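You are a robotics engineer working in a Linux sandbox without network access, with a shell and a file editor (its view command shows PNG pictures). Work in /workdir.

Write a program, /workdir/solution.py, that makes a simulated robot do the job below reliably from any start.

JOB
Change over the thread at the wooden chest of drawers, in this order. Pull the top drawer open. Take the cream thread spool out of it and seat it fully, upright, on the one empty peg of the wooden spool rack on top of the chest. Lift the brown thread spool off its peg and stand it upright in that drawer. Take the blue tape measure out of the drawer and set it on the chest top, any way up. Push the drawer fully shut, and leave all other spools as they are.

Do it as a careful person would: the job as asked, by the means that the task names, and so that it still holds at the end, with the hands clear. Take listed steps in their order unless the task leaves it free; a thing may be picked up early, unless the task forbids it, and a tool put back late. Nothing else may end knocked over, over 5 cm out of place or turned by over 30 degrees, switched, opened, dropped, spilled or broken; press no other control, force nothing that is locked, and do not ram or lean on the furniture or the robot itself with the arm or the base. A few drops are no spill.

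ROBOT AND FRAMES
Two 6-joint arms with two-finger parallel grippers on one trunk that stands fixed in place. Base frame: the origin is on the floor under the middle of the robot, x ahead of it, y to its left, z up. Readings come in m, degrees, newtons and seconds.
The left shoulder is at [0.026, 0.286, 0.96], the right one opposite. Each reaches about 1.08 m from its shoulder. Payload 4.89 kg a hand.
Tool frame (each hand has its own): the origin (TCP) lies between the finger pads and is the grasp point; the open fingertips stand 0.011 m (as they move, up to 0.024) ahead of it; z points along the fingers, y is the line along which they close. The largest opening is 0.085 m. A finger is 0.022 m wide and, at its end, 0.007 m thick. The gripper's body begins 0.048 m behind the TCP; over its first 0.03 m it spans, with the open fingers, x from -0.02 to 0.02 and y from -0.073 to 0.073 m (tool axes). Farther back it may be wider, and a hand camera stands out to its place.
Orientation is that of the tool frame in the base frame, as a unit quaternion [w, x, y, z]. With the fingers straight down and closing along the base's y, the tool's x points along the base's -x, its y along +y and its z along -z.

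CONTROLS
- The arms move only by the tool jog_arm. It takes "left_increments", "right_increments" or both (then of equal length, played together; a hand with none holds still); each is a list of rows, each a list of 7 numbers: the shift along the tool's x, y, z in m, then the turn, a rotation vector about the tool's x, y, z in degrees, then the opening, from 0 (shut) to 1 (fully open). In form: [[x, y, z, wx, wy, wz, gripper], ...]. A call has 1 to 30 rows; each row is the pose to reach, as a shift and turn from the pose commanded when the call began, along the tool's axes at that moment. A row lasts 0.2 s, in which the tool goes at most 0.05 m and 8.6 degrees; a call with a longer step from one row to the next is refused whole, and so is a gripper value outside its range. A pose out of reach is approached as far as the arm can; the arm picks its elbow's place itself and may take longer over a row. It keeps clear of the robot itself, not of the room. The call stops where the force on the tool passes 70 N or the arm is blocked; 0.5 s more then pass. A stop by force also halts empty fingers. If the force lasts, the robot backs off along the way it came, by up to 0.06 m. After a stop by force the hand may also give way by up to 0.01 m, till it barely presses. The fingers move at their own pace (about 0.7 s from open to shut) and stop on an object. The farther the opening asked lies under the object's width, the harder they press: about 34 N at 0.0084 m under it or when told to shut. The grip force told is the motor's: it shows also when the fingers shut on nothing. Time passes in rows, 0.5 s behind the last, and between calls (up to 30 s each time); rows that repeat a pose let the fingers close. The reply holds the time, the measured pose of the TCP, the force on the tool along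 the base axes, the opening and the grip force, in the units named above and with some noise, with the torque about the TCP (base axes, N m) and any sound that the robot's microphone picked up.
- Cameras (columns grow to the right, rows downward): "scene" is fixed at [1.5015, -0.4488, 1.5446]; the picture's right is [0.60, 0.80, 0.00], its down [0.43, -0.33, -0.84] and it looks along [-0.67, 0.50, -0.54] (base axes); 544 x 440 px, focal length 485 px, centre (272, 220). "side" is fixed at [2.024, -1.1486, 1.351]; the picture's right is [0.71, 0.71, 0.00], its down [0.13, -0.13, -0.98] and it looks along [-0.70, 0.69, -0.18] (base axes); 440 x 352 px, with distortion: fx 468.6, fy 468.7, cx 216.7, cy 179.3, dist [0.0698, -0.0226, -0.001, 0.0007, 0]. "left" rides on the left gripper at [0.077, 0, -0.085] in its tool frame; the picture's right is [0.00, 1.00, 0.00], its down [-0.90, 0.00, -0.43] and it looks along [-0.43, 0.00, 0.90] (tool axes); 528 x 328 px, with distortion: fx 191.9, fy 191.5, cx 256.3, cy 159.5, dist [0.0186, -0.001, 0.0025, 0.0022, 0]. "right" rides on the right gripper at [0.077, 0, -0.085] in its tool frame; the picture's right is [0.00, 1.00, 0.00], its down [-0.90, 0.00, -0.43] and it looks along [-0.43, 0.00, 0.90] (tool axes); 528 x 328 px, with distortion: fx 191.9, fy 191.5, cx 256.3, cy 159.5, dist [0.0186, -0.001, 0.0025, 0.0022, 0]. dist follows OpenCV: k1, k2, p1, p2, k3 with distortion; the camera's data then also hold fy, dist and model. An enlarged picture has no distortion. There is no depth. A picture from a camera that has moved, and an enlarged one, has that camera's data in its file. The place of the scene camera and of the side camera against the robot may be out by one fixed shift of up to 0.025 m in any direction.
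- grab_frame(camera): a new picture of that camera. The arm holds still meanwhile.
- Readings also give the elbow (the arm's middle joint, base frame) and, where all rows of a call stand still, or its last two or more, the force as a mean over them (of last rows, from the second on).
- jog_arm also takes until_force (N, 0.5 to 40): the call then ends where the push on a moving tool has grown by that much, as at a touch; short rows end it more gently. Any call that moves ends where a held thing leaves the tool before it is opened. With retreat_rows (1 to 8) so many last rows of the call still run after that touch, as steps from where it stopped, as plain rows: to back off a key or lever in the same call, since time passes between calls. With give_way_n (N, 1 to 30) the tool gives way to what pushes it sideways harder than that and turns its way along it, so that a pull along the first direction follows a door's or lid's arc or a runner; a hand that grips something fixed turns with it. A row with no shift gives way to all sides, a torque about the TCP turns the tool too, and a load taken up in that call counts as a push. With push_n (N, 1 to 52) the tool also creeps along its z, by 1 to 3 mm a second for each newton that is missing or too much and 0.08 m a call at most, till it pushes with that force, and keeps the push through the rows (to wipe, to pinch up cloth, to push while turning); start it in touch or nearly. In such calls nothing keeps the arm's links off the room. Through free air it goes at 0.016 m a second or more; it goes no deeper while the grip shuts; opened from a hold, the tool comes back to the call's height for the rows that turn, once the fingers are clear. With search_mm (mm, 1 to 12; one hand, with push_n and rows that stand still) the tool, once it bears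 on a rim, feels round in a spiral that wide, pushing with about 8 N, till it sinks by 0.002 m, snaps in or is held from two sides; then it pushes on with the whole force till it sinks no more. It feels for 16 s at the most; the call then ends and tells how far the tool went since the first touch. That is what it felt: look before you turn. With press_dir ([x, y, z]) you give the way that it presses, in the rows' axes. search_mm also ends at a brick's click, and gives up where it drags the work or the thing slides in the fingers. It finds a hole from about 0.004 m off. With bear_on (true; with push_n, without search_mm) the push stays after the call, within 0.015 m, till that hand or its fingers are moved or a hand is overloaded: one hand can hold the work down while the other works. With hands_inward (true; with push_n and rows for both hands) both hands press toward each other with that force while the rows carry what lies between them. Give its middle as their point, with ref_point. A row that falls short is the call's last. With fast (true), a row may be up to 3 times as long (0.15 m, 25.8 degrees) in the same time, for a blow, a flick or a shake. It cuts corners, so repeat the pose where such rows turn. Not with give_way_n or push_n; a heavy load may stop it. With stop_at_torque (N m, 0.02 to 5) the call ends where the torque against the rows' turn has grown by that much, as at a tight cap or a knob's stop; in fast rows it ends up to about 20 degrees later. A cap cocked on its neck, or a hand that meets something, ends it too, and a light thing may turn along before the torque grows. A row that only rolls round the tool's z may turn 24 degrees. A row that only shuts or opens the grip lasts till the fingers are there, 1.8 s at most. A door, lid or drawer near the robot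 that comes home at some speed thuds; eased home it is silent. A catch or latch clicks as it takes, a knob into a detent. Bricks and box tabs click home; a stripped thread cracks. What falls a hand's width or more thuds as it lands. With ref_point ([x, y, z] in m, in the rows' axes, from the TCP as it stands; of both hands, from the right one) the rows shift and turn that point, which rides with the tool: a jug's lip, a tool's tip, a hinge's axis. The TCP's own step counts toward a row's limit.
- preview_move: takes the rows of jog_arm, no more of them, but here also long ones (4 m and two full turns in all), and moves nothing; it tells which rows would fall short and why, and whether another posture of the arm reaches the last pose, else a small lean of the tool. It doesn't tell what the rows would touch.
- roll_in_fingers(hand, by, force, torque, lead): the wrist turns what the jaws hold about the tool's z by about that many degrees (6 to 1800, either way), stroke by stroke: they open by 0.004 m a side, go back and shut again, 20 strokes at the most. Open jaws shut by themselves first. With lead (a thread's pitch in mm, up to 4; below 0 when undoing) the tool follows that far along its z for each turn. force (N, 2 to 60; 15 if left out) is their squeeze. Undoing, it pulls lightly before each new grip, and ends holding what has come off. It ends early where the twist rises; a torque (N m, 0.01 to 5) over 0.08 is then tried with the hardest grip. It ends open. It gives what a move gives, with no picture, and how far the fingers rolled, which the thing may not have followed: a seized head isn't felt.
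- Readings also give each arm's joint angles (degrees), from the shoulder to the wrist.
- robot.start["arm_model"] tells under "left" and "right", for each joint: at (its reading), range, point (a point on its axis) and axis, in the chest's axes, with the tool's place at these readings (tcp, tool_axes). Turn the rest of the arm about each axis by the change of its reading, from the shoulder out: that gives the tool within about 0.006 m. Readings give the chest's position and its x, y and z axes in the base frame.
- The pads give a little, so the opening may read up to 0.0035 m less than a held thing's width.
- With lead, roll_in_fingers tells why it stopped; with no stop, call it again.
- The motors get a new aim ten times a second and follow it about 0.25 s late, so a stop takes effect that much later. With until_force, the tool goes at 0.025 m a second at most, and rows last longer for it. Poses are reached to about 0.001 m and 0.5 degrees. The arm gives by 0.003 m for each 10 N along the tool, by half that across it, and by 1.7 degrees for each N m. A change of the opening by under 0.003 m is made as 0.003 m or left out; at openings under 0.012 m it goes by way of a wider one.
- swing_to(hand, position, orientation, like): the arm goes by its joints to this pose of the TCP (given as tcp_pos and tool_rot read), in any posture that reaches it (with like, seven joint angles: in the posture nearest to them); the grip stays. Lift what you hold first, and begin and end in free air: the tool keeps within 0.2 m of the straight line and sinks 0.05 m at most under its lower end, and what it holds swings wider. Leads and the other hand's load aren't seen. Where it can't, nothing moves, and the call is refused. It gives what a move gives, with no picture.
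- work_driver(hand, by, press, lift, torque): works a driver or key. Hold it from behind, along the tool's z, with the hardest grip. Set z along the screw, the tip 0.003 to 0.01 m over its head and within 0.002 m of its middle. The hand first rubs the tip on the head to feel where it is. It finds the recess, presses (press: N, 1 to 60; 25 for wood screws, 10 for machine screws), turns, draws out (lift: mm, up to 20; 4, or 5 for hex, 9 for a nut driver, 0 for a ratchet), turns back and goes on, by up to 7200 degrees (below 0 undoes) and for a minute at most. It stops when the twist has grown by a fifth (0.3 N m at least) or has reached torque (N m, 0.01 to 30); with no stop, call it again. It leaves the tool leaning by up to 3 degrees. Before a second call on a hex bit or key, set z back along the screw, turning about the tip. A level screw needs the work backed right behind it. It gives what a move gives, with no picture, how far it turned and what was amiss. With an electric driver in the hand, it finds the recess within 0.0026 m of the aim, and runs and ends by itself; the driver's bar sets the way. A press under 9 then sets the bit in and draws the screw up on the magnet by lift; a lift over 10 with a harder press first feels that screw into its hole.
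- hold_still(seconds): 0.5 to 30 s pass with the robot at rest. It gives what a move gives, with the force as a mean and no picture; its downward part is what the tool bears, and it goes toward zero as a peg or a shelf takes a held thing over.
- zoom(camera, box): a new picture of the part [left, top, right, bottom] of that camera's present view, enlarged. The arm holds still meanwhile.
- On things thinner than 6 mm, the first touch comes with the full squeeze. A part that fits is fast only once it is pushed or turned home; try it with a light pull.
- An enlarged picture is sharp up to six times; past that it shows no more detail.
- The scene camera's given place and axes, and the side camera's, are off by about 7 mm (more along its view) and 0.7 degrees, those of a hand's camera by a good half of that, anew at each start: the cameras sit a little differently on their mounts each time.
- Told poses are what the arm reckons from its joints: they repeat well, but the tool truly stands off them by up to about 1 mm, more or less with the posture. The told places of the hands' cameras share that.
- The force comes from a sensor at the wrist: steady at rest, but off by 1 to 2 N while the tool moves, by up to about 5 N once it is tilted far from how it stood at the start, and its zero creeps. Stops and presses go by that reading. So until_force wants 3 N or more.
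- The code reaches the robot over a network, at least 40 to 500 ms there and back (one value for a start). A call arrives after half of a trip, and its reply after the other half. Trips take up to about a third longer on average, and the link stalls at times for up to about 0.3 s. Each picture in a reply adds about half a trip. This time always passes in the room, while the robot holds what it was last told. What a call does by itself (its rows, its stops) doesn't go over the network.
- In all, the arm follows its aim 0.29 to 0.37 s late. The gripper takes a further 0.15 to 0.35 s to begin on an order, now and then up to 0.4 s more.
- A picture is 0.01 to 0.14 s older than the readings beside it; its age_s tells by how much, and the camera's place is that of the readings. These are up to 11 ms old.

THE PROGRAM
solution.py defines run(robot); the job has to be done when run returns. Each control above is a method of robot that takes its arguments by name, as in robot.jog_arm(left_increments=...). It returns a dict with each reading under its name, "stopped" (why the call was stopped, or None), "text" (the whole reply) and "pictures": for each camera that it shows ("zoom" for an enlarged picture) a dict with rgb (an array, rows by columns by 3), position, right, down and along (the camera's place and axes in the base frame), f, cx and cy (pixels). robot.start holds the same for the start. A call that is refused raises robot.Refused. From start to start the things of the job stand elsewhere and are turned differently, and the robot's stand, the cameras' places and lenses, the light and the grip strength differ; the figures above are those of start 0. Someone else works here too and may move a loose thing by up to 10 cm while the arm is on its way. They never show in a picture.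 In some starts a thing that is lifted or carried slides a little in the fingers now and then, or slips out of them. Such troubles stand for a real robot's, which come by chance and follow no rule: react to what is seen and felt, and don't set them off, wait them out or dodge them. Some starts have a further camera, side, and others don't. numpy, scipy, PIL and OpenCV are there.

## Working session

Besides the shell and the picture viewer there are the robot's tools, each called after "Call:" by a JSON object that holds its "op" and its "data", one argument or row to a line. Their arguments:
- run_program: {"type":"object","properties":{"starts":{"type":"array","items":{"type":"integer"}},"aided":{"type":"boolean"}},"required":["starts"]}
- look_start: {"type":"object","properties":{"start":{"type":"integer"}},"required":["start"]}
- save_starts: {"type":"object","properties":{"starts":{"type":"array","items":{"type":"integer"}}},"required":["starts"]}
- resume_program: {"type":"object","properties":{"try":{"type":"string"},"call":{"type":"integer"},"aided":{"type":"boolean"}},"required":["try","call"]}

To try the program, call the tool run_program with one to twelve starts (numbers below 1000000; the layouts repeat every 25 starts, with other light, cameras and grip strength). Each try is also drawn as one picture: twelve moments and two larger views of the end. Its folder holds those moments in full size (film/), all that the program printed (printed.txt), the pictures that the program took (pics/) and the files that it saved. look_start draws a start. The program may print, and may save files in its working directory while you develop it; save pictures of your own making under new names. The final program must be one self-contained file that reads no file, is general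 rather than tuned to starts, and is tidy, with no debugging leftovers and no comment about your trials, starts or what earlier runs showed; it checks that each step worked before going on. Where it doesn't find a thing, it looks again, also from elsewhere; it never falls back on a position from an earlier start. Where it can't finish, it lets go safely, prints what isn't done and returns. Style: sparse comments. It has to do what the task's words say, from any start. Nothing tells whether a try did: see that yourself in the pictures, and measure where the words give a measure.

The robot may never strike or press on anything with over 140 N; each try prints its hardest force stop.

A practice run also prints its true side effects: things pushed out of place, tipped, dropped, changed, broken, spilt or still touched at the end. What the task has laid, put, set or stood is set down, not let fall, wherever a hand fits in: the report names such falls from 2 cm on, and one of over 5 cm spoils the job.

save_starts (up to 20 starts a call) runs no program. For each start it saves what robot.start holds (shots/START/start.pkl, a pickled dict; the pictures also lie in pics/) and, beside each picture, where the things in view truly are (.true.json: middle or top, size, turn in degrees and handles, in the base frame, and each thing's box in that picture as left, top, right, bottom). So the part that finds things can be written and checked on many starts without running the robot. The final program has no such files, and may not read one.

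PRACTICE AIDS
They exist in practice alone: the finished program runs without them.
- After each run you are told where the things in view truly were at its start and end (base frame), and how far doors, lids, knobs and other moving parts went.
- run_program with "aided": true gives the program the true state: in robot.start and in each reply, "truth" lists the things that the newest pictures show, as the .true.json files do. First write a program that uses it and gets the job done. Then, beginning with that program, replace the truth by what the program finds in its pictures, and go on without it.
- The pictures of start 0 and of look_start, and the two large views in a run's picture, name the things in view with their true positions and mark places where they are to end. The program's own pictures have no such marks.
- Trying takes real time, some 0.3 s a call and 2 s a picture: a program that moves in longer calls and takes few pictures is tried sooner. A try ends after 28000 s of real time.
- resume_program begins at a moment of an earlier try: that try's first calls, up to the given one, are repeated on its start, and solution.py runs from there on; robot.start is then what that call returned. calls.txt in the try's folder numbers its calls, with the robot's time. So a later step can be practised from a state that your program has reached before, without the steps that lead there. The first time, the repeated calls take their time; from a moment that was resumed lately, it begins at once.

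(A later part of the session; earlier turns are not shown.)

View /workdir/runs/045_start189/film.png

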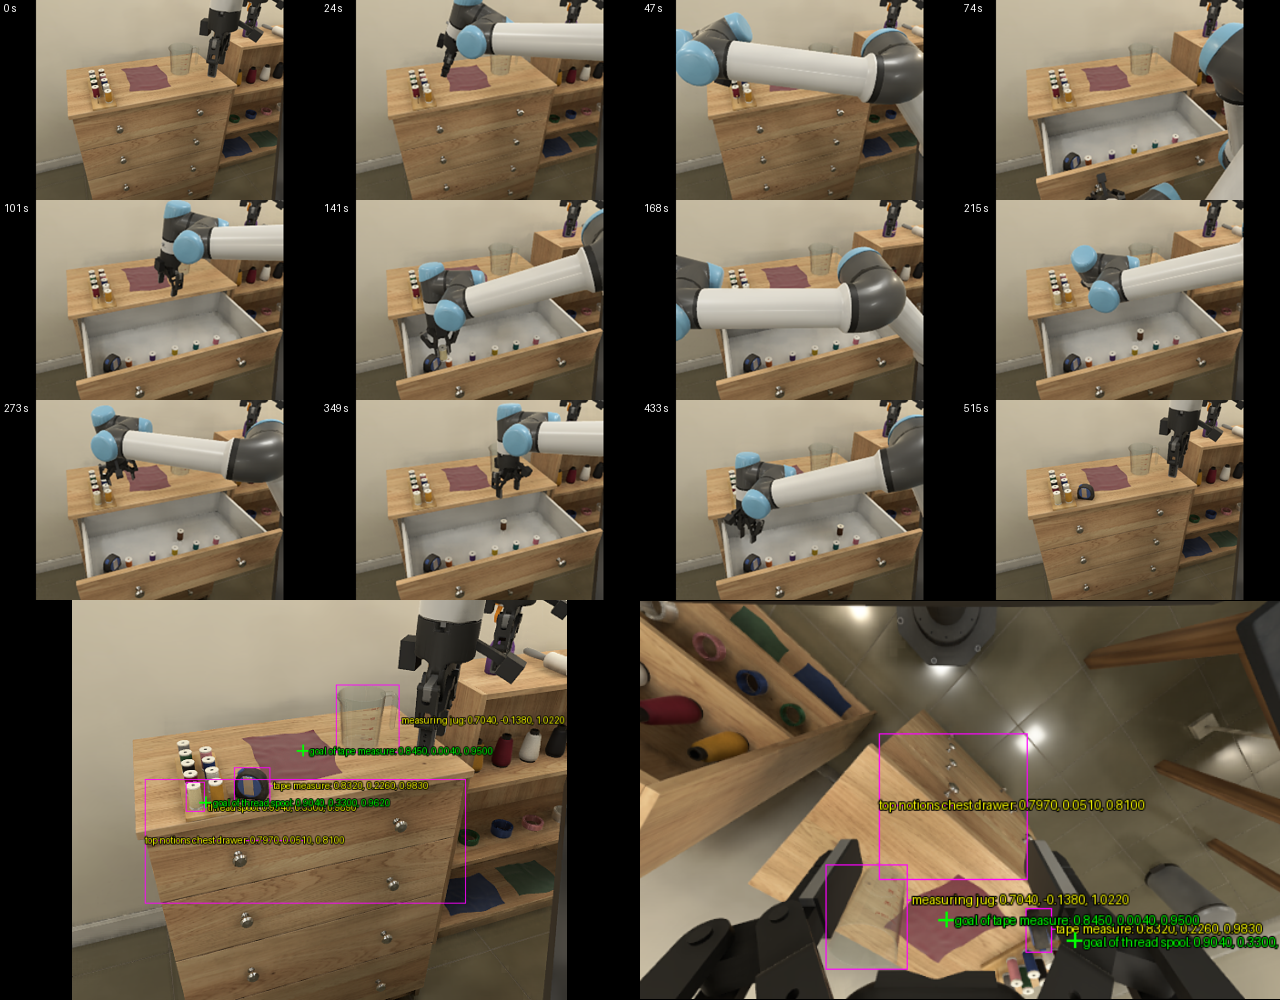

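View /workdir/runs/045_start185/film.png

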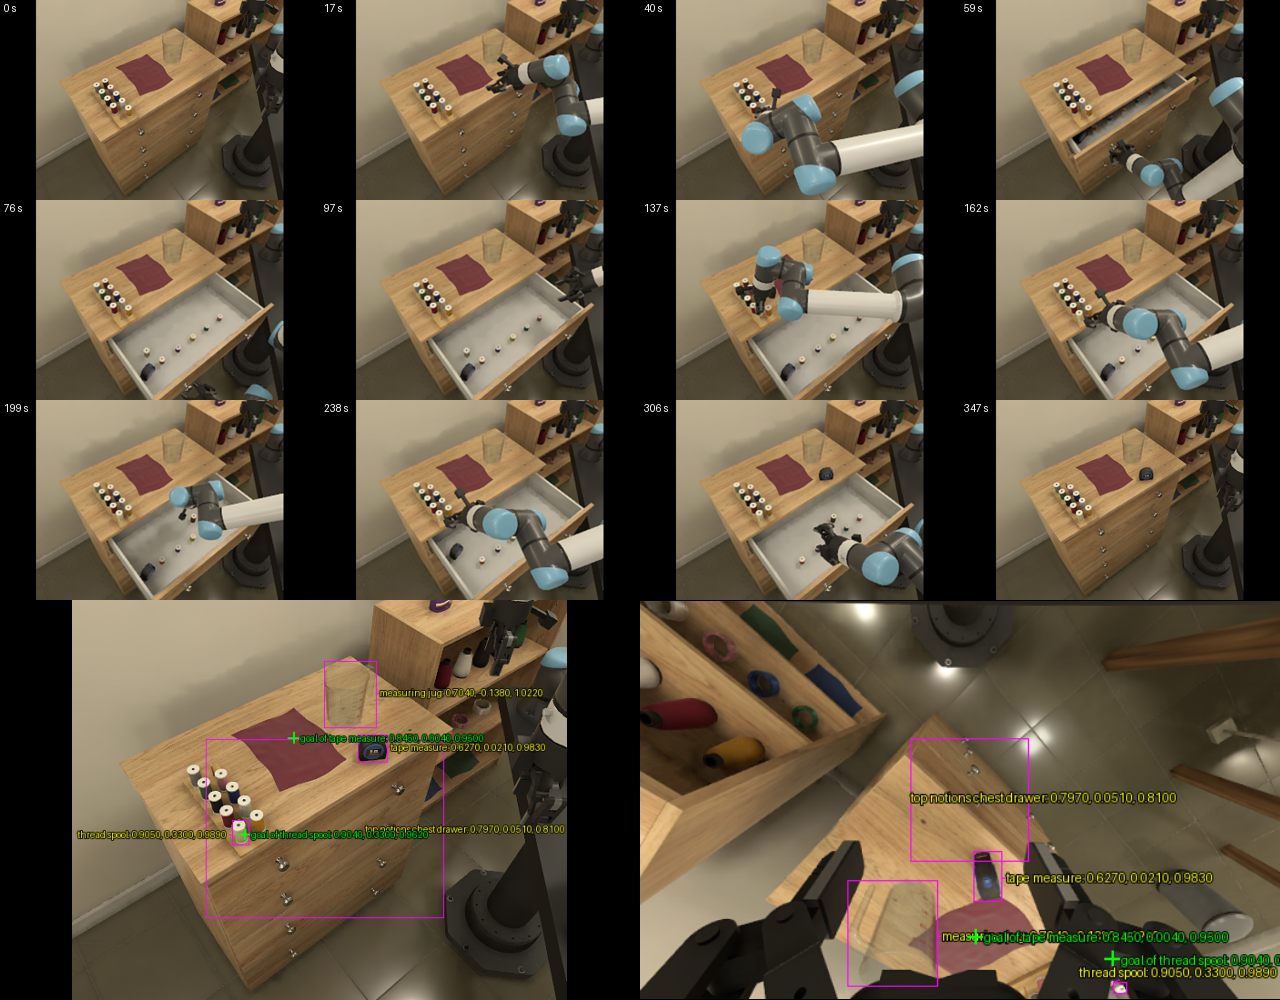

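Call:
{"op": "run_program", "data": {
  "starts": [193,194,195,196,197,198,199,200,201,202,203,204],
  "aided": false
}}

```text
start 193: the program ran to its end; ended at 346 s after 116 calls; force stops 0; side effects: none; picture: runs/046_start193/film.png
truly, at the start (base frame, m): top notions chest drawer middle [0.9, 0.228, 0.81], slid to 0.0 (shut 0.0, open 0.343); free peg top [0.627, 0.106, 0.962], turned 0.0 degrees; thread spool middle [0.673, 0.314, 0.989], turned 0.0 degrees; notions chest top top [0.9, 0.295, 0.95], turned 0.0 degrees; thread spool middle [0.627, 0.21, 0.989], turned 0.0 degrees; thread spool middle [0.627, 0.158, 0.989], turned 0.0 degrees; thread spool middle [0.627, 0.262, 0.989], turned 0.0 degrees; thread spool middle [0.627, 0.314, 0.989], turned 0.0 degrees; thread spool middle [0.673, 0.21, 0.989], turned 0.0 degrees; thread spool middle [0.673, 0.158, 0.989], turned 0.0 degrees; thread spool middle [0.673, 0.262, 0.989], turned 0.0 degrees; thread spool middle [0.673, 0.106, 0.989], turned 0.0 degrees; spool rack middle [0.65, 0.21, 0.975], turned 0.0 degrees
truly, at the end (base frame, m): top notions chest drawer middle [0.9, 0.228, 0.81], slid to 0.0 (shut 0.0, open 0.343); thread spool middle [0.627, 0.106, 0.989], turned -175.0 degrees; free peg top [0.627, 0.106, 0.962], turned 0.0 degrees; thread spool middle [0.641, 0.222, 0.796], turned -64.0 degrees; tape measure middle [0.781, 0.119, 0.983], turned 0.0 degrees; notions chest top top [0.9, 0.295, 0.95], turned 0.0 degrees; thread spool middle [0.627, 0.21, 0.989], turned 0.0 degrees; thread spool middle [0.627, 0.158, 0.989], turned 0.0 degrees; thread spool middle [0.627, 0.262, 0.989], turned 0.0 degrees; thread spool middle [0.627, 0.314, 0.989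], turned 0.0 degrees; thread spool middle [0.673, 0.21, 0.989], turned 0.0 degrees; thread spool middle [0.673, 0.158, 0.989], turned 0.0 degrees; thread spool middle [0.673, 0.262, 0.989], turned 0.0 degrees; thread spool middle [0.673, 0.106, 0.989], turned 0.0 degrees; spool rack middle [0.65, 0.21, 0.975], turned 0.0 degrees
truly, parts that move: top notions chest drawer slides from 0 (shut) to 343 (open) mm: 0 at the start, 0 to 343 on the way, 0 at the end; second notions chest drawer slides from 0 (shut) to 343 (open) mm: 0 at the start, 0 to 0 on the way, 0 at the end
Done.

start 194: the program ran to its end; ended at 328 s after 115 calls; force stops 0; side effects: none; picture: runs/046_start194/film.png
truly, at the start (base frame, m): top notions chest drawer middle [0.9, 0.228, 0.81], slid to 0.0 (shut 0.0, open 0.343); free peg top [0.627, 0.106, 0.962], turned 0.0 degrees; thread spool middle [0.673, 0.314, 0.989], turned 0.0 degrees; notions chest top top [0.9, 0.295, 0.95], turned 0.0 degrees; thread spool middle [0.627, 0.262, 0.989], turned 0.0 degrees; thread spool middle [0.627, 0.314, 0.989], turned 0.0 degrees; thread spool middle [0.627, 0.21, 0.989], turned 0.0 degrees; thread spool middle [0.627, 0.158, 0.989], turned 0.0 degrees; thread spool middle [0.673, 0.262, 0.989], turned 0.0 degrees; thread spool middle [0.673, 0.21, 0.989], turned 0.0 degrees; thread spool middle [0.673, 0.158, 0.989], turned 0.0 degrees; spool rack middle [0.65, 0.21, 0.975], turned 0.0 degrees; thread spool middle [0.673, 0.106, 0.989], turned 0.0 degrees
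truly, at the end (base frame, m): top notions chest drawer middle [0.9, 0.228, 0.81], slid to 0.0 (shut 0.0, open 0.343); thread spool middle [0.628, 0.106, 0.989], turned -65.0 degrees; free peg top [0.627, 0.106, 0.962], turned 0.0 degrees; thread spool middle [0.74, 0.302, 0.796], turned -50.0 degrees; tape measure middle [0.781, 0.12, 0.983], turned 165.0 degrees; notions chest top top [0.9, 0.295, 0.95], turned 0.0 degrees; thread spool middle [0.627, 0.262, 0.989], turned 0.0 degrees; thread spool middle [0.627, 0.314, 0.989], turned 0.0 degrees; thread spool middle [0.627, 0.21, 0.989], turned 0.0 degrees; thread spool middle [0.627, 0.158, 0.989], turned 0.0 degrees; thread spool middle [0.673, 0.262, 0.989], turned 0.0 degrees; thread spool middle [0.673, 0.21, 0.989], turned 0.0 degrees; thread spool middle [0.673, 0.158, 0.989], turned 0.0 degrees; spool rack middle [0.65, 0.21, 0.975], turned 0.0 degrees; thread spool middle [0.673, 0.106, 0.989], turned 0.0 degrees
truly, parts that move: top notions chest drawer slides from 0 (shut) to 343 (open) mm: 0 at the start, 0 to 343 on the way, 0 at the end; second notions chest drawer slides from 0 (shut) to 343 (open) mm: 0 at the start, 0 to 0 on the way, 0 at the end
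Done.

start 195: the program ran to its end; ended at 279 s after 98 calls; force stops 0; side effects: none; picture: runs/046_start195/film.png
truly, at the start (base frame, m): top notions chest drawer middle [0.797, 0.051, 0.81], slid to 0.0 (shut 0.0, open 0.343); free peg top [0.904, 0.33, 0.962], turned -135.0 degrees; thread spool middle [1.019, 0.151, 0.989], turned -135.0 degrees; notions chest top top [0.845, 0.004, 0.95], turned -135.0 degrees; measuring jug middle [0.704, -0.138, 1.022], turned -135.0 degrees
truly, at the end (base frame, m): top notions chest drawer middle [0.797, 0.051, 0.81], slid to 0.0 (shut 0.0, open 0.343); thread spool middle [0.906, 0.33, 0.989], turned 173.0 degrees; free peg top [0.905, 0.33, 0.962], turned -135.0 degrees; thread spool middle [0.822, -0.059, 0.796], turned 105.0 degrees; tape measure middle [0.834, 0.226, 0.983], turned 60.0 degrees; notions chest top top [0.845, 0.004, 0.95], turned -135.0 degrees; measuring jug middle [0.704, -0.138, 1.022], turned -135.0 degrees
truly, parts that move: top notions chest drawer slides from 0 (shut) to 343 (open) mm: 0 at the start, 0 to 343 on the way, 0 at the end; second notions chest drawer slides from 0 (shut) to 343 (open) mm: 0 at the start, 0 to 0 on the way, 0 at the end
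Done.

start 196: the program ran to its end; ended at 400 s after 129 calls; force stops 0; side effects: none; picture: runs/046_start196/film.png
truly, at the start (base frame, m): top notions chest drawer middle [0.9, 0.228, 0.81], slid to 0.0 (shut 0.0, open 0.343); free peg top [0.627, 0.106, 0.962], turned 0.0 degrees; thread spool middle [0.673, 0.314, 0.989], turned 0.0 degrees; notions chest top top [0.9, 0.295, 0.95], turned 0.0 degrees; thread spool middle [0.627, 0.21, 0.989], turned 0.0 degrees; thread spool middle [0.627, 0.158, 0.989], turned 0.0 degrees; thread spool middle [0.627, 0.262, 0.989], turned 0.0 degrees; thread spool middle [0.627, 0.314, 0.989], turned 0.0 degrees; thread spool middle [0.673, 0.21, 0.989], turned 0.0 degrees; thread spool middle [0.673, 0.158, 0.989], turned 0.0 degrees; thread spool middle [0.673, 0.262, 0.989], turned 0.0 degrees; spool rack middle [0.65, 0.21, 0.975], turned 0.0 degrees; thread spool middle [0.673, 0.106, 0.989], turned 0.0 degrees
truly, at the end (base frame, m): top notions chest drawer middle [0.9, 0.228, 0.81], slid to 0.0 (shut 0.0, open 0.343); thread spool middle [0.626, 0.106, 0.989], turned -8.0 degrees; free peg top [0.627, 0.106, 0.962], turned 0.0 degrees; thread spool middle [0.603, 0.242, 0.796], turned -65.0 degrees; tape measure middle [0.76, 0.13, 0.983], turned 180.0 degrees; notions chest top top [0.9, 0.295, 0.95], turned 0.0 degrees; thread spool middle [0.627, 0.21, 0.989], turned 0.0 degrees; thread spool middle [0.627, 0.158, 0.989], turned 0.0 degrees; thread spool middle [0.627, 0.262, 0.989], turned 0.0 degrees; thread spool middle [0.627, 0.314, 0.989], turned 0.0 degrees; thread spool middle [0.673, 0.21, 0.989], turned 0.0 degrees; thread spool middle [0.673, 0.158, 0.989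], turned 0.0 degrees; thread spool middle [0.673, 0.262, 0.989], turned 0.0 degrees; spool rack middle [0.65, 0.21, 0.975], turned 0.0 degrees; thread spool middle [0.673, 0.106, 0.989], turned 0.0 degrees
truly, parts that move: top notions chest drawer slides from 0 (shut) to 343 (open) mm: 0 at the start, 0 to 343 on the way, 0 at the end; second notions chest drawer slides from 0 (shut) to 343 (open) mm: 0 at the start, 0 to 0 on the way, 0 at the end
Done.

start 197: the program ran to its end; ended at 301 s after 99 calls; force stops 0; side effects: none; picture: runs/046_start197/film.png
truly, at the start (base frame, m): top notions chest drawer middle [0.797, 0.051, 0.81], slid to 0.0 (shut 0.0, open 0.343); free peg top [0.904, 0.33, 0.962], turned -135.0 degrees; thread spool middle [1.019, 0.151, 0.989], turned -135.0 degrees; notions chest top top [0.845, 0.004, 0.95], turned -135.0 degrees; measuring jug middle [0.704, -0.138, 1.022], turned -135.0 degrees
truly, at the end (base frame, m): top notions chest drawer middle [0.797, 0.051, 0.81], slid to 0.0 (shut 0.0, open 0.343); thread spool middle [0.902, 0.33, 0.989], turned -7.0 degrees; free peg top [0.902, 0.329, 0.962], turned -135.0 degrees; thread spool middle [0.807, -0.072, 0.796], turned 113.0 degrees; tape measure middle [0.783, 0.192, 0.983], turned 75.0 degrees; notions chest top top [0.845, 0.004, 0.95], turned -135.0 degrees; measuring jug middle [0.704, -0.138, 1.022], turned -135.0 degrees
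truly, parts that move: top notions chest drawer slides from 0 (shut) to 343 (open) mm: 0 at the start, 0 to 343 on the way, 0 at the end; second notions chest drawer slides from 0 (shut) to 343 (open) mm: 0 at the start, 0 to 0 on the way, 0 at the end
Done.

start 198: the program ran to its end; ended at 321 s after 118 calls; force stops 0; side effects: none; picture: runs/046_start198/film.png
truly, at the start (base frame, m): top notions chest drawer middle [0.9, 0.228, 0.81], slid to 0.0 (shut 0.0, open 0.343); free peg top [0.627, 0.106, 0.962], turned 0.0 degrees; thread spool middle [0.673, 0.314, 0.989], turned 0.0 degrees; notions chest top top [0.9, 0.295, 0.95], turned 0.0 degrees; thread spool middle [0.627, 0.262, 0.989], turned 0.0 degrees; thread spool middle [0.627, 0.21, 0.989], turned 0.0 degrees; thread spool middle [0.627, 0.314, 0.989], turned 0.0 degrees; thread spool middle [0.627, 0.158, 0.989], turned 0.0 degrees; thread spool middle [0.673, 0.262, 0.989], turned 0.0 degrees; thread spool middle [0.673, 0.21, 0.989], turned 0.0 degrees; spool rack middle [0.65, 0.21, 0.975], turned 0.0 degrees; thread spool middle [0.673, 0.158, 0.989], turned 0.0 degrees; thread spool middle [0.673, 0.106, 0.989], turned 0.0 degrees
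truly, at the end (base frame, m): top notions chest drawer middle [0.9, 0.228, 0.81], slid to -0.0 (shut 0.0, open 0.343); thread spool middle [0.628, 0.106, 0.989], turned -94.0 degrees; free peg top [0.627, 0.106, 0.962], turned 0.0 degrees; thread spool middle [0.601, 0.222, 0.796], turned -49.0 degrees; tape measure middle [0.76, 0.129, 0.983], turned 180.0 degrees; notions chest top top [0.9, 0.295, 0.95], turned 0.0 degrees; thread spool middle [0.627, 0.262, 0.989], turned 0.0 degrees; thread spool middle [0.627, 0.21, 0.989], turned 0.0 degrees; thread spool middle [0.627, 0.314, 0.989], turned 0.0 degrees; thread spool middle [0.627, 0.158, 0.989], turned 0.0 degrees; thread spool middle [0.673, 0.262, 0.989], turned 0.0 degrees; thread spool middle [0.673, 0.21, 0.989], turned 0.0 degrees; spool rack middle [0.65, 0.21, 0.975], turned 0.0 degrees; thread spool middle [0.673, 0.158, 0.989], turned 0.0 degrees; thread spool middle [0.673, 0.106, 0.989], turned 0.0 degrees
truly, parts that move: top notions chest drawer slides from 0 (shut) to 343 (open) mm: 0 at the start, 0 to 343 on the way, -0 at the end; second notions chest drawer slides from 0 (shut) to 343 (open) mm: 0 at the start, 0 to 0 on the way, 0 at the end
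Done.

start 199: the program ran to its end; ended at 430 s after 172 calls; force stops 0; side effects: spool cream was dragged, not carried; picture: runs/046_start199/film.png
truly, at the start (base frame, m): top notions chest drawer middle [0.4, -0.828, 0.81], slid to 0.0 (shut 0.0, open 0.343); free peg top [0.673, -0.706, 0.962], turned -180.0 degrees; thread spool middle [0.627, -0.914, 0.989], turned -180.0 degrees; notions chest top top [0.4, -0.895, 0.95], turned -180.0 degrees; measuring jug middle [0.2, -0.895, 1.022], turned -180.0 degrees; fabric offcut middle [0.407, -0.891, 0.951], its own corners [[0.514, -1.028, 0.95], [0.523, -0.775, 0.952], [0.318, -0.761, 0.951], [0.309, -1.013, 0.955]], 100% lying open
truly, at the end (base frame, m): top notions chest drawer middle [0.4, -0.708, 0.81], slid to 0.1197 (shut 0.0, open 0.343); thread spool middle [0.668, -0.633, 0.796], turned 36.0 degrees; free peg top [0.673, -0.706, 0.962], turned -180.0 degrees; thread spool middle [0.627, -0.914, 0.989], turned -180.0 degrees; tape measure middle [0.681, -0.765, 0.803], turned -129.0 degrees; notions chest top top [0.4, -0.895, 0.95], turned -180.0 degrees; measuring jug middle [0.2, -0.895, 1.022], turned -180.0 degrees; fabric offcut middle [0.407, -0.891, 0.951], its own corners [[0.514, -1.028, 0.95], [0.523, -0.775, 0.952], [0.318, -0.761, 0.951], [0.309, -1.013, 0.955]], 100% lying open
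truly, parts that move: top notions chest drawer slides from 0 (shut) to 343 (open) mm: 0 at the start, 0 to 119.7 on the way, 119.7 at the end; second notions chest drawer slides from 0 (shut) to 343 (open) mm: 0 at the start, 0 to 0 on the way, 0 at the end
seat cream: it is out of the hands' reach
seat cream: it is out of the hands' reach
seat cream: it is out of the hands' reach
seat cream: it is out of the hands' reach
seat cream: it is out of the hands' reach
seat cream: it is out of the hands' reach
seat cream: it is out of the hands' reach
seat cream: it is out of the hands' reach
Not done: seat the cream spool; stand the brown spool in the drawer; set the tape measure on the top; shut the drawer

start 200: the program ran to its end; ended at 344 s after 117 calls; force stops 0; side effects: none; picture: runs/046_start200/film.png
truly, at the start (base frame, m): top notions chest drawer middle [0.95, 0.228, 0.81], slid to 0.0 (shut 0.0, open 0.343); free peg top [0.677, 0.106, 0.962], turned 0.0 degrees; thread spool middle [0.723, 0.314, 0.989], turned 0.0 degrees; notions chest top top [0.95, 0.295, 0.95], turned 0.0 degrees; thread spool middle [0.677, 0.21, 0.989], turned 0.0 degrees; thread spool middle [0.677, 0.158, 0.989], turned 0.0 degrees; thread spool middle [0.677, 0.262, 0.989], turned 0.0 degrees; thread spool middle [0.677, 0.314, 0.989], turned 0.0 degrees; thread spool middle [0.723, 0.21, 0.989], turned 0.0 degrees; thread spool middle [0.723, 0.158, 0.989], turned 0.0 degrees; thread spool middle [0.723, 0.262, 0.989], turned 0.0 degrees; spool rack middle [0.7, 0.21, 0.975], turned 0.0 degrees; thread spool middle [0.723, 0.106, 0.989], turned 0.0 degrees
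truly, at the end (base frame, m): top notions chest drawer middle [0.95, 0.228, 0.81], slid to 0.0 (shut 0.0, open 0.343); thread spool middle [0.678, 0.107, 0.989], turned -13.0 degrees; free peg top [0.677, 0.106, 0.962], turned 0.0 degrees; thread spool middle [0.651, 0.243, 0.796], turned -65.0 degrees; tape measure middle [0.598, 0.121, 0.983], turned 166.0 degrees; notions chest top top [0.95, 0.295, 0.95], turned 0.0 degrees; thread spool middle [0.677, 0.21, 0.989], turned 0.0 degrees; thread spool middle [0.677, 0.158, 0.989], turned 0.0 degrees; thread spool middle [0.677, 0.262, 0.989], turned 0.0 degrees; thread spool middle [0.677, 0.314, 0.989], turned 0.0 degrees; thread spool middle [0.723, 0.21, 0.989], turned 0.0 degrees; thread spool middle [0.723, 0.158, 0.989], turned 0.0 degrees; thread spool middle [0.723, 0.262, 0.989], turned 0.0 degrees; spool rack middle [0.7, 0.21, 0.975], turned 0.0 degrees; thread spool middle [0.723, 0.106, 0.989], turned 0.0 degrees
truly, parts that move: top notions chest drawer slides from 0 (shut) to 343 (open) mm: 0 at the start, 0 to 343 on the way, 0 at the end; second notions chest drawer slides from 0 (shut) to 343 (open) mm: 0 at the start, 0 to 0 on the way, 0 at the end
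Done.

start 201: the program ran to its end; ended at 334 s after 101 calls; force stops 0; side effects: none; picture: runs/046_start201/film.png
truly, at the start (base frame, m): top notions chest drawer middle [0.797, 0.051, 0.81], slid to 0.0 (shut 0.0, open 0.343); free peg top [0.904, 0.33, 0.962], turned -135.0 degrees; thread spool middle [1.019, 0.151, 0.989], turned -135.0 degrees; notions chest top top [0.845, 0.004, 0.95], turned -135.0 degrees; measuring jug middle [0.704, -0.138, 1.022], turned -135.0 degrees
truly, at the end (base frame, m): top notions chest drawer middle [0.797, 0.051, 0.81], slid to 0.0 (shut 0.0, open 0.343); thread spool middle [0.904, 0.33, 0.989], turned -166.0 degrees; free peg top [0.904, 0.33, 0.962], turned -135.0 degrees; thread spool middle [0.822, -0.058, 0.796], turned 104.0 degrees; tape measure middle [0.835, 0.227, 0.983], turned 135.0 degrees; notions chest top top [0.845, 0.004, 0.95], turned -135.0 degrees; measuring jug middle [0.704, -0.138, 1.022], turned -135.0 degrees
truly, parts that move: top notions chest drawer slides from 0 (shut) to 343 (open) mm: 0 at the start, 0 to 343 on the way, 0 at the end; second notions chest drawer slides from 0 (shut) to 343 (open) mm: 0 at the start, 0 to 0 on the way, 0 at the end
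Done.

start 202: the program ran to its end; ended at 313 s after 102 calls; force stops 0; side effects: none; picture: runs/046_start202/film.png
truly, at the start (base frame, m): top notions chest drawer middle [0.797, 0.051, 0.81], slid to 0.0 (shut 0.0, open 0.343); free peg top [0.904, 0.33, 0.962], turned -135.0 degrees; thread spool middle [1.019, 0.151, 0.989], turned -135.0 degrees; notions chest top top [0.845, 0.004, 0.95], turned -135.0 degrees; measuring jug middle [0.704, -0.138, 1.022], turned -135.0 degrees; thread spool middle [0.872, 0.298, 0.989], turned -135.0 degrees
truly, at the end (base frame, m): top notions chest drawer middle [0.797, 0.051, 0.81], slid to -0.0 (shut 0.0, open 0.343); thread spool middle [0.905, 0.33, 0.989], turned -44.0 degrees; free peg top [0.904, 0.33, 0.962], turned -135.0 degrees; thread spool middle [0.738, -0.144, 0.796], turned 93.0 degrees; tape measure middle [0.834, 0.226, 0.983], turned 31.0 degrees; notions chest top top [0.845, 0.004, 0.95], turned -135.0 degrees; measuring jug middle [0.704, -0.138, 1.022], turned -135.0 degrees; thread spool middle [0.872, 0.298, 0.989], turned -135.0 degrees
truly, parts that move: top notions chest drawer slides from 0 (shut) to 343 (open) mm: 0 at the start, 0 to 343 on the way, -0 at the end; second notions chest drawer slides from 0 (shut) to 343 (open) mm: 0 at the start, 0 to 0 on the way, 0 at the end
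Done.

start 203: the program ran to its end; ended at 278 s after 97 calls; force stops 0; side effects: none; picture: runs/046_start203/film.png
truly, at the start (base frame, m): top notions chest drawer middle [0.797, 0.051, 0.81], slid to 0.0 (shut 0.0, open 0.343); free peg top [0.904, 0.33, 0.962], turned -135.0 degrees; thread spool middle [1.019, 0.151, 0.989], turned -135.0 degrees; notions chest top top [0.845, 0.004, 0.95], turned -135.0 degrees; measuring jug middle [0.704, -0.138, 1.022], turned -135.0 degrees; fabric offcut middle [0.847, 0.012, 0.951], its own corners [[1.019, -0.011, 0.95], [0.847, 0.175, 0.952], [0.692, 0.04, 0.951], [0.864, -0.145, 0.955]], 100% lying open
truly, at the end (base frame, m): top notions chest drawer middle [0.797, 0.051, 0.81], slid to 0.0 (shut 0.0, open 0.343); thread spool middle [0.904, 0.33, 0.989], turned -179.0 degrees; free peg top [0.904, 0.33, 0.962], turned -135.0 degrees; thread spool middle [0.806, -0.071, 0.796], turned 105.0 degrees; tape measure middle [0.825, 0.22, 0.983], turned 180.0 degrees; notions chest top top [0.845, 0.004, 0.95], turned -135.0 degrees; measuring jug middle [0.704, -0.138, 1.022], turned -135.0 degrees; fabric offcut middle [0.847, 0.012, 0.951], its own corners [[1.019, -0.011, 0.95], [0.847, 0.175, 0.952], [0.692, 0.04, 0.951], [0.864, -0.145, 0.955]], 100% lying open
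truly, parts that move: top notions chest drawer slides from 0 (shut) to 343 (open) mm: 0 at the start, 0 to 343 on the way, 0 at the end; second notions chest drawer slides from 0 (shut) to 343 (open) mm: 0 at the start, 0 to 0 on the way, 0 at the end
Done.

start 204: the program ran to its end; ended at 275 s after 98 calls; force stops 0; side effects: none; picture: runs/046_start204/film.png
truly, at the start (base frame, m): top notions chest drawer middle [0.797, 0.051, 0.81], slid to -0.0 (shut 0.0, open 0.343); free peg top [0.904, 0.33, 0.962], turned -135.0 degrees; thread spool middle [1.019, 0.151, 0.989], turned -135.0 degrees; notions chest top top [0.845, 0.004, 0.95], turned -135.0 degrees; measuring jug middle [0.704, -0.138, 1.022], turned -135.0 degrees
truly, at the end (base frame, m): top notions chest drawer middle [0.797, 0.051, 0.81], slid to 0.0 (shut 0.0, open 0.343); thread spool middle [0.904, 0.33, 0.989], turned -148.0 degrees; free peg top [0.904, 0.33, 0.962], turned -135.0 degrees; thread spool middle [0.821, -0.062, 0.796], turned 105.0 degrees; tape measure middle [0.79, 0.197, 0.983], turned -30.0 degrees; notions chest top top [0.845, 0.004, 0.95], turned -135.0 degrees; measuring jug middle [0.704, -0.138, 1.022], turned -135.0 degrees
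truly, parts that move: top notions chest drawer slides from 0 (shut) to 343 (open) mm: -0 at the start, -0 to 343 on the way, 0 at the end; second notions chest drawer slides from 0 (shut) to 343 (open) mm: 0 at the start, 0 to 0 on the way, 0 at the end
Done.
```

View /workdir/runs/046_start199/film.png

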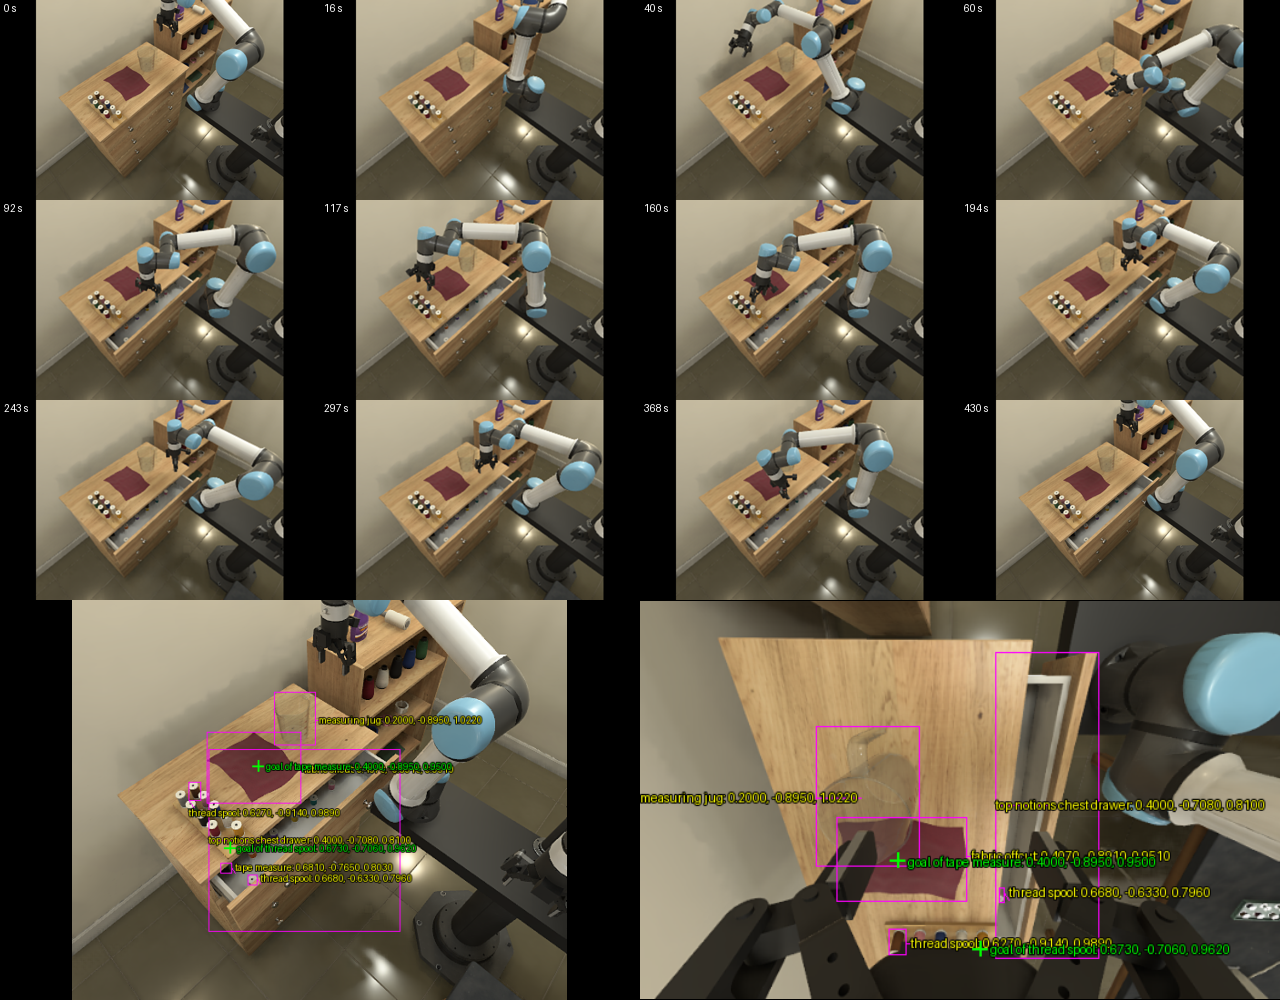

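```bash
cd /workdir && cat runs/046_start199/printed.txt; ls runs/046_start199/pics | head -80; cut -c1-200 runs/046_start199/calls.txt | head -70
```

```text
seat cream: it is out of the hands' reach
seat cream: it is out of the hands' reach
seat cream: it is out of the hands' reach
seat cream: it is out of the hands' reach
seat cream: it is out of the hands' reach
seat cream: it is out of the hands' reach
seat cream: it is out of the hands' reach
seat cream: it is out of the hands' reach
Not done: seat the cream spool; stand the brown spool in the drawer; set the tape measure on the top; shut the drawer
000_left.json
000_left.png
000_right.json
000_right.png
000_scene.json
000_scene.png
000_side.json
000_side.png
001_scene.json
001_scene.png
005_right.json
005_right.png
006_zoom.json
006_zoom.png
008_zoom.json
008_zoom.png
012_right.json
012_right.png
014_zoom.json
014_zoom.png
018_right.json
018_right.png
019_zoom.json
019_zoom.png
025_right.json
025_right.png
026_zoom.json
026_zoom.png
030_right.json
030_right.png
041_zoom.json
041_zoom.png
042_zoom.json
042_zoom.png
046_zoom.json
046_zoom.png
047_zoom.json
047_zoom.png
050_zoom.json
050_zoom.png
051_zoom.json
051_zoom.png
054_zoom.json
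054_zoom.png
055_zoom.json
055_zoom.png
058_right.json
058_right.png
059_zoom.json
059_zoom.png
061_right.json
061_right.png
062_zoom.json
062_zoom.png
065_zoom.json
065_zoom.png
066_zoom.json
066_zoom.png
069_zoom.json
069_zoom.png
070_zoom.json
070_zoom.png
072_zoom.json
072_zoom.png
074_zoom.json
074_zoom.png
076_zoom.json
076_zoom.png
077_zoom.json
077_zoom.png
081_right.json
081_right.png
082_zoom.json
082_zoom.png
085_right.json
085_right.png
086_zoom.json
086_zoom.png
090_zoom.json
090_zoom.png
1 0.3 s grab_frame
2 10.7 s jog_arm
3 14.6 s jog_arm
4 15.1 s grab_frame
5 16.1 s zoom
6 16.7 s zoom
7 22.7 s jog_arm
8 27.2 s jog_arm
9 27.8 s grab_frame
10 28.7 s zoom
11 33.8 s jog_arm
12 38.2 s jog_arm
13 38.6 s grab_frame
14 39.9 s zoom
15 46.8 s jog_arm
16 52.5 s jog_arm
17 53.0 s grab_frame
18 54.6 s zoom
19 59.5 s jog_arm
20 63.0 s jog_arm
21 63.4 s grab_frame
22 68.0 s jog_arm
23 69.9 s jog_arm
24 76.3 s jog_arm
25 78.4 s jog_arm
26 81.1 s jog_arm
27 82.9 s jog_arm
28 86.2 s jog_arm
29 86.7 s zoom
30 87.5 s zoom
31 92.0 s jog_arm
32 96.2 s jog_arm
33 96.6 s zoom
34 97.4 s zoom
35 100.7 s jog_arm
36 101.1 s zoom
37 101.7 s zoom
38 107.7 s jog_arm
39 108.3 s zoom
40 109.1 s zoom
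41 117.3 s jog_arm
42 117.8 s grab_frame
43 118.7 s zoom
44 122.4 s jog_arm
45 122.9 s grab_frame
46 124.2 s zoom
47 129.0 s jog_arm
48 129.5 s zoom
49 130.2 s zoom
50 135.2 s jog_arm
51 135.7 s zoom
52 136.4 s zoom
53 141.9 s jog_arm
54 142.4 s zoom
55 143.1 s zoom
56 147.1 s jog_arm
57 147.7 s zoom
58 148.4 s zoom
59 160.1 s jog_arm
60 165.2 s jog_arm
61 165.7 s grab_frame
62 166.7 s zoom
63 169.6 s jog_arm
64 170.2 s grab_frame
65 171.3 s zoom
66 178.2 s jog_arm
67 184.2 s jog_arm
68 184.7 s zoom
69 185.5 s zoom
70 190.2 s jog_arm
```

```bash
cd /workdir && cat src/0_const.py src/a_kin.py src/c_world.py
```

```text
"""Thread changeover at a chest of drawers."""
import contextlib
import copy
import functools
import heapq
import itertools
import math

import cv2
import numpy as np
from scipy.ndimage import gaussian_filter, minimum_filter
from scipy.optimize import least_squares, minimize
from scipy.spatial.transform import Rotation, Slerp

UP = np.array([0.0, 0.0, 1.0])
FULL_GAP = 0.085
FINGER_BALLS = 84
LONGEST_SLIDE = 0.028
BEAM = (0.06, 0, 0.775), (0.11, 0.55, 0.025)
LEANS = range(-50, 70, 5)
HALF_TURNS = np.array([0, math.pi])
NO_LOAD = np.zeros((0, 4))
JOINT_WEIGHTS = np.array([1.0, 1.0, 0.8, 0.4, 0.4, 0.25])

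# Sizes of the furniture and the things; the chest's own axes are u (along the front) and v (toward the back).
TOP_HALF, TOP_Z, BOARD = np.array([0.4, 0.225]), 0.95, 0.024
FRONT_U, FRONT_V, TRAVEL, WALL = 0.383, -0.214, 0.343, 0.012
KNOB_U, KNOB_V, KNOB_Z, KNOB_WIDTH = 0.201, -0.238, 0.831, 0.034
INSIDE_U, INSIDE_V, FLOOR_Z, RIM_Z = 0.3435, (-0.183, 0.171), 0.769, 0.894
SPOOL_R, SPOOL_H, REEL_H, REEL_CORE = 0.0145, 0.054, 0.043, 0.016
THREAD_R, THREAD_LENGTH = 0.0132, {SPOOL_H: 0.045, REEL_H: 0.032}
RACK_HALF, RACK_Z, PEG_H = (0.05, 0.14), 0.962, 0.038
PEGS = np.array([(u, v, 0.0) for u in (-0.023, 0.023) for v in np.arange(-2, 3) * 0.052])
SPOOL_SIZE, TAPE_SIZE = (2 * SPOOL_R, 2 * SPOOL_R, SPOOL_H), (0.072, 0.032, 0.067)

# Colours, as shares of the white of a spool's end.
CREAM, BROWN = (0.75, 0.69, 0.55), (0.31, 0.19, 0.115)
WOOD, WHITE = (0.81, 0.68, 0.53), (1.0, 1.0, 1.0)


class Trouble(Exception):
    """A step did not go as it should."""


class OutOfReach(Trouble):
    """No pose of the hand suits the purpose."""


class NoWay(Trouble):
    """The arm cannot get to a pose without touching something."""


class Bump(Trouble):
    """The arm ran into something."""


def unit(v):
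    v = np.asarray(v, float)
    return v / np.maximum(np.linalg.norm(v, axis=-1, keepdims=True), 1e-12)


def rotm(vec):
    return Rotation.from_rotvec(vec).as_matrix()


def rotv(mat):
    return Rotation.from_matrix(mat).as_rotvec()


def dot(a, b):
    return np.sum(a * b, axis=-1)


def angle_about(axis, a, b):
    return np.arctan2(dot(axis, np.cross(a, b)), dot(a, b) - dot(a, axis) * dot(b, axis))


def tool_axes(heading, lean):
    """Fingers leaning from straight down toward the heading and closing level, with the camera on that side."""
    h = np.array([math.cos(heading), math.sin(heading), 0.0])
    z = math.sin(lean) * h - math.cos(lean) * UP
    x = math.cos(lean) * h + math.sin(lean) * UP
    return np.column_stack([x, np.cross(z, x), z])


class Kinematics:
    """Closed-form model of one arm."""

    JOINTS = [0, 1, 3, 4, 5, 6]

    def __init__(self, model, origin):
        j = self.JOINTS
        self.q0 = np.radians(model["at"])[j]
        self.limits = np.radians(model["range"])[j]
        self.pts = np.array(model["point"])[j] + origin
        self.axes = unit(np.array(model["axis"])[j])
        self.tcp = np.array(model["tcp"]) + origin
        self.rot = np.array(model["tool_axes"]).T
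        p, a = self.pts, self.axes
        centre = p[4] + a[4] * dot(self.tcp - p[4], a[4])
        self.hand = dot(self.tcp - centre, self.rot[:, 2])
        self.offset = dot(centre - p[0], a[1])
        self.link5 = dot(centre - p[3], a[4])
        self.ahead = np.cross(a[1], UP)
        flat = lambda v: np.array([dot(v, self.ahead), v[2]])
        self.upper, self.fore = flat(p[2] - p[1]), flat(p[3] - p[2])
        self.lateral = [dot(v - p[0], a[1]) for v in p[1:4]]
        self.foot = np.array([p[0, 0], p[0, 1], p[1, 2]])

    def solve(self, pos, rot, wrist=1):
        """Joint angles, the points along the arm, and the least margin to a limit (below 0: out of reach)."""
        pos = np.atleast_2d(pos)
        rot = np.broadcast_to(rot, (len(pos), 3, 3))
        a, z = self.axes, rot[:, :, 2]
        centre = pos - self.hand * z
        d = centre - self.foot
        radius = np.maximum(np.hypot(d[:, 0], d[:, 1]), abs(self.offset) + 1e-6)
        yaw = np.arctan2(d[:, 1], d[:, 0]) - np.arcsin(self.offset / radius)
        ahead = np.stack([np.cos(yaw), np.sin(yaw), 0 * yaw], -1)
        side = np.cross(UP, ahead)
        a5 = wrist * unit(np.cross(side, z)) * np.sign(dot(np.cross(a[1], self.rot[:, 2]), a[4]))
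        w1 = centre - self.link5 * a5 - self.foot
        r, h = dot(w1, ahead), w1[:, 2]
        l1, l2 = np.linalg.norm(self.upper), np.linalg.norm(self.fore)
        cos_bend = (r * r + h * h - l1 * l1 - l2 * l2) / (2 * l1 * l2)
        bend = np.arccos(np.clip(cos_bend, -1, 1))
        lean = np.arctan2(r, h) - np.arctan2(l2 * np.sin(bend), l1 + l2 * np.cos(bend))
        lean0, fore0 = math.atan2(*self.upper), math.atan2(*self.fore)
        pitch = np.arctan2(dot(a5, ahead), a5[:, 2]) - math.atan2(dot(a[4], self.ahead), a[4][2])
        s5, s6 = dot(a[3], a[1]), dot(a[5], self.rot[:, 2])
        dq = np.stack([
            angle_about(a[0], self.ahead, ahead),
            lean - lean0,
            bend - (fore0 - lean0),
            np.sign(s5) * (pitch - (lean + bend - fore0)),
            angle_about(a5, side, z) - angle_about(a[4], a[1], self.rot[:, 2]),
            np.sign(s6) * (angle_about(z, a5, rot[:, :, 0]) - angle_about(self.rot[:, 2], a[4], self.rot[:, 0])),
        ], -1)
        middle = self.limits.mean(1)
        q = (self.q0 + dq - middle + np.pi) % (2 * np.pi) - np.pi + middle
        margin = np.minimum(q - self.limits[:, 0], self.limits[:, 1] - q).min(1)
        margin = np.minimum(margin, np.arccos(np.clip(np.abs(dot(side, z)), 0, 1)))
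        margin = np.minimum(margin, bend - 0.1)
        elbow = self.foot + l1 * (np.sin(lean)[:, None] * ahead + np.cos(lean)[:, None] * UP)
        wrist1 = self.foot + r[:, None] * ahead + h[:, None] * UP
        chain = np.stack([
            self.foot + self.lateral[0] * side, elbow + self.lateral[0] * side, elbow + self.lateral[1] * side,
            wrist1 + self.lateral[2] * side, wrist1 + self.offset * side, centre], 1)
        return q, chain, margin

    def forward(self, q):
        rot, shift = np.eye(3), 0
        for p, a, d in zip(self.pts, self.axes, (np.atleast_2d(q) - self.q0).T):
            step = rotm(np.outer(d, a))
            rot, shift = rot @ step, shift + (rot @ (p - step @ p)[..., None])[..., 0]
        return rot @ self.tcp + shift, rot @ self.rot


def tip_ahead(gap):
    return 0.024 - 0.013 * (gap / FULL_GAP) ** 2.9


def hand_balls(gap):
    """The hand as balls (x, y, z, radius) in the tool frame, the fingers first."""
    tip, y = tip_ahead(gap), gap / 2
    fingers, rest = [], []
    for s in (-1, 1):
        for d in np.linspace(0.001, 0.036, 7):
            fingers += [(x, s * (y + t), tip - d, 0.001) for x in (-0.01, 0.01) for t in (0.001, 0.006)]
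            fingers += [(x, s * (y + 0.004 + 0.48 * d), tip - d - 0.002, 0.003) for x in (-0.0045, 0.0045)]
        rest += [(x, s * (y + d), tip - 0.048, 0.0105) for x in (-0.005, 0.005) for d in (0.007, 0.021)]
        rest += [(0, s * ((y + 0.023) * (1 - t) + 0.059 * t), (tip - 0.05) * (1 - t) - 0.085 * t, 0.011)
                 for t in (0.33, 0.66, 1)]
        rest += [(x, s * (y / 2 + 0.011), tip / 2 - 0.06, 0.009) for x in (-0.01, 0.01)]
        rest += [(0, s * 0.013, -0.068, 0.021), (0, s * 0.026, -0.086, 0.021)]
        rest += [(-0.043, s * 0.009, z, 0.015) for z in (-0.092, -0.112)]
    rest += [(0.027 * math.cos(t), 0.027 * math.sin(t), -0.108, 0.012) for t in np.arange(8) * math.pi / 4]
    rest += [(0, 0, z, 0.04) for z in (-0.127, -0.15, -0.175, -0.2)]
    rest += [(0.081, 0, -0.1, 0.022), (0.052, 0, -0.115, 0.011)]
    return np.array(fingers + rest)


def arm_balls(chain, rot):
    """The links as balls: upper arm (6), forearm (9), first wrist housing (2), the other wrist housings (6)."""
    shoulder, elbow_in, elbow_out, wrist1, wrist2, centre = np.moveaxis(chain, 1, 0)
    parts = [(shoulder, elbow_in, np.linspace(0, 1, 6), [0.075, 0.06, 0.055, 0.055, 0.06, 0.075]),
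             (elbow_out, wrist1, np.linspace(0, 0.92, 9), [0.065] + [0.045] * 8),
             (wrist1, wrist2, [-0.22, 0.3], [0.048] * 2),
             (wrist2, centre, [-0.27, 0.1, 0.5, 1.0], [0.048] * 4),
             (centre, centre - rot[:, :, 2], [0.03, -0.03], [0.048, 0.042])]
    pts = [a[:, None] + np.reshape(t, (1, -1, 1)) * (b - a)[:, None] for a, b, t, _ in parts]
    return np.concatenate(pts, 1), np.concatenate([r for *_, r in parts])


def ball_gap(a, ra, b, rb):
    sq = dot(a, a)[:, :, None] + dot(b, b)[:, None] - 2 * a @ np.swapaxes(b, 1, 2)
    return (np.sqrt(np.maximum(sq, 0)) - ra[:, None] - rb).min((1, 2))


class Solids:
    """Upright boxes and cylinders that the robot has to keep clear of."""

    def __init__(self):
        self.items = []

    def box(self, centre, half, yaw=0.0, rounding=0.0):
        self.items.append((np.array(centre, float), np.array(half, float), yaw, rounding))

    def post(self, foot, radius, height):
        self.box(foot + UP * height / 2, [0, 0, height / 2], 0.0, radius)

    def distance(self, pts, reach=0.16):
        """Signed distance of each point to the nearest solid, capped at reach."""
        x, y, z = (np.ascontiguousarray(pts[..., i], np.float32).ravel() for i in range(3))
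        best = np.full(len(x), reach, np.float32)
        for centre, half, yaw, rounding in self.items:
            c, s = math.cos(yaw), math.sin(yaw)
            wide = np.array([abs(c) * half[0] + abs(s) * half[1], abs(s) * half[0] + abs(c) * half[1]]) + rounding
            near = np.flatnonzero((np.abs(z - centre[2]) < half[2] + best) & (np.abs(x - centre[0]) < wide[0] + best)
                                  & (np.abs(y - centre[1]) < wide[1] + best))
            dx, dy = x[near] - centre[0], y[near] - centre[1]
            a, b = np.abs(c * dx + s * dy) - half[0], np.abs(c * dy - s * dx) - half[1]
            flat = np.hypot(np.maximum(a, 0), np.maximum(b, 0)) + np.minimum(np.maximum(a, b), 0) - rounding
            tall = np.abs(z[near] - centre[2]) - half[2]
            d = np.hypot(np.maximum(flat, 0), np.maximum(tall, 0)) + np.minimum(np.maximum(flat, tall), 0)
            best[near] = np.minimum(best[near], d)
        return best.reshape(pts.shape[:-1])
```

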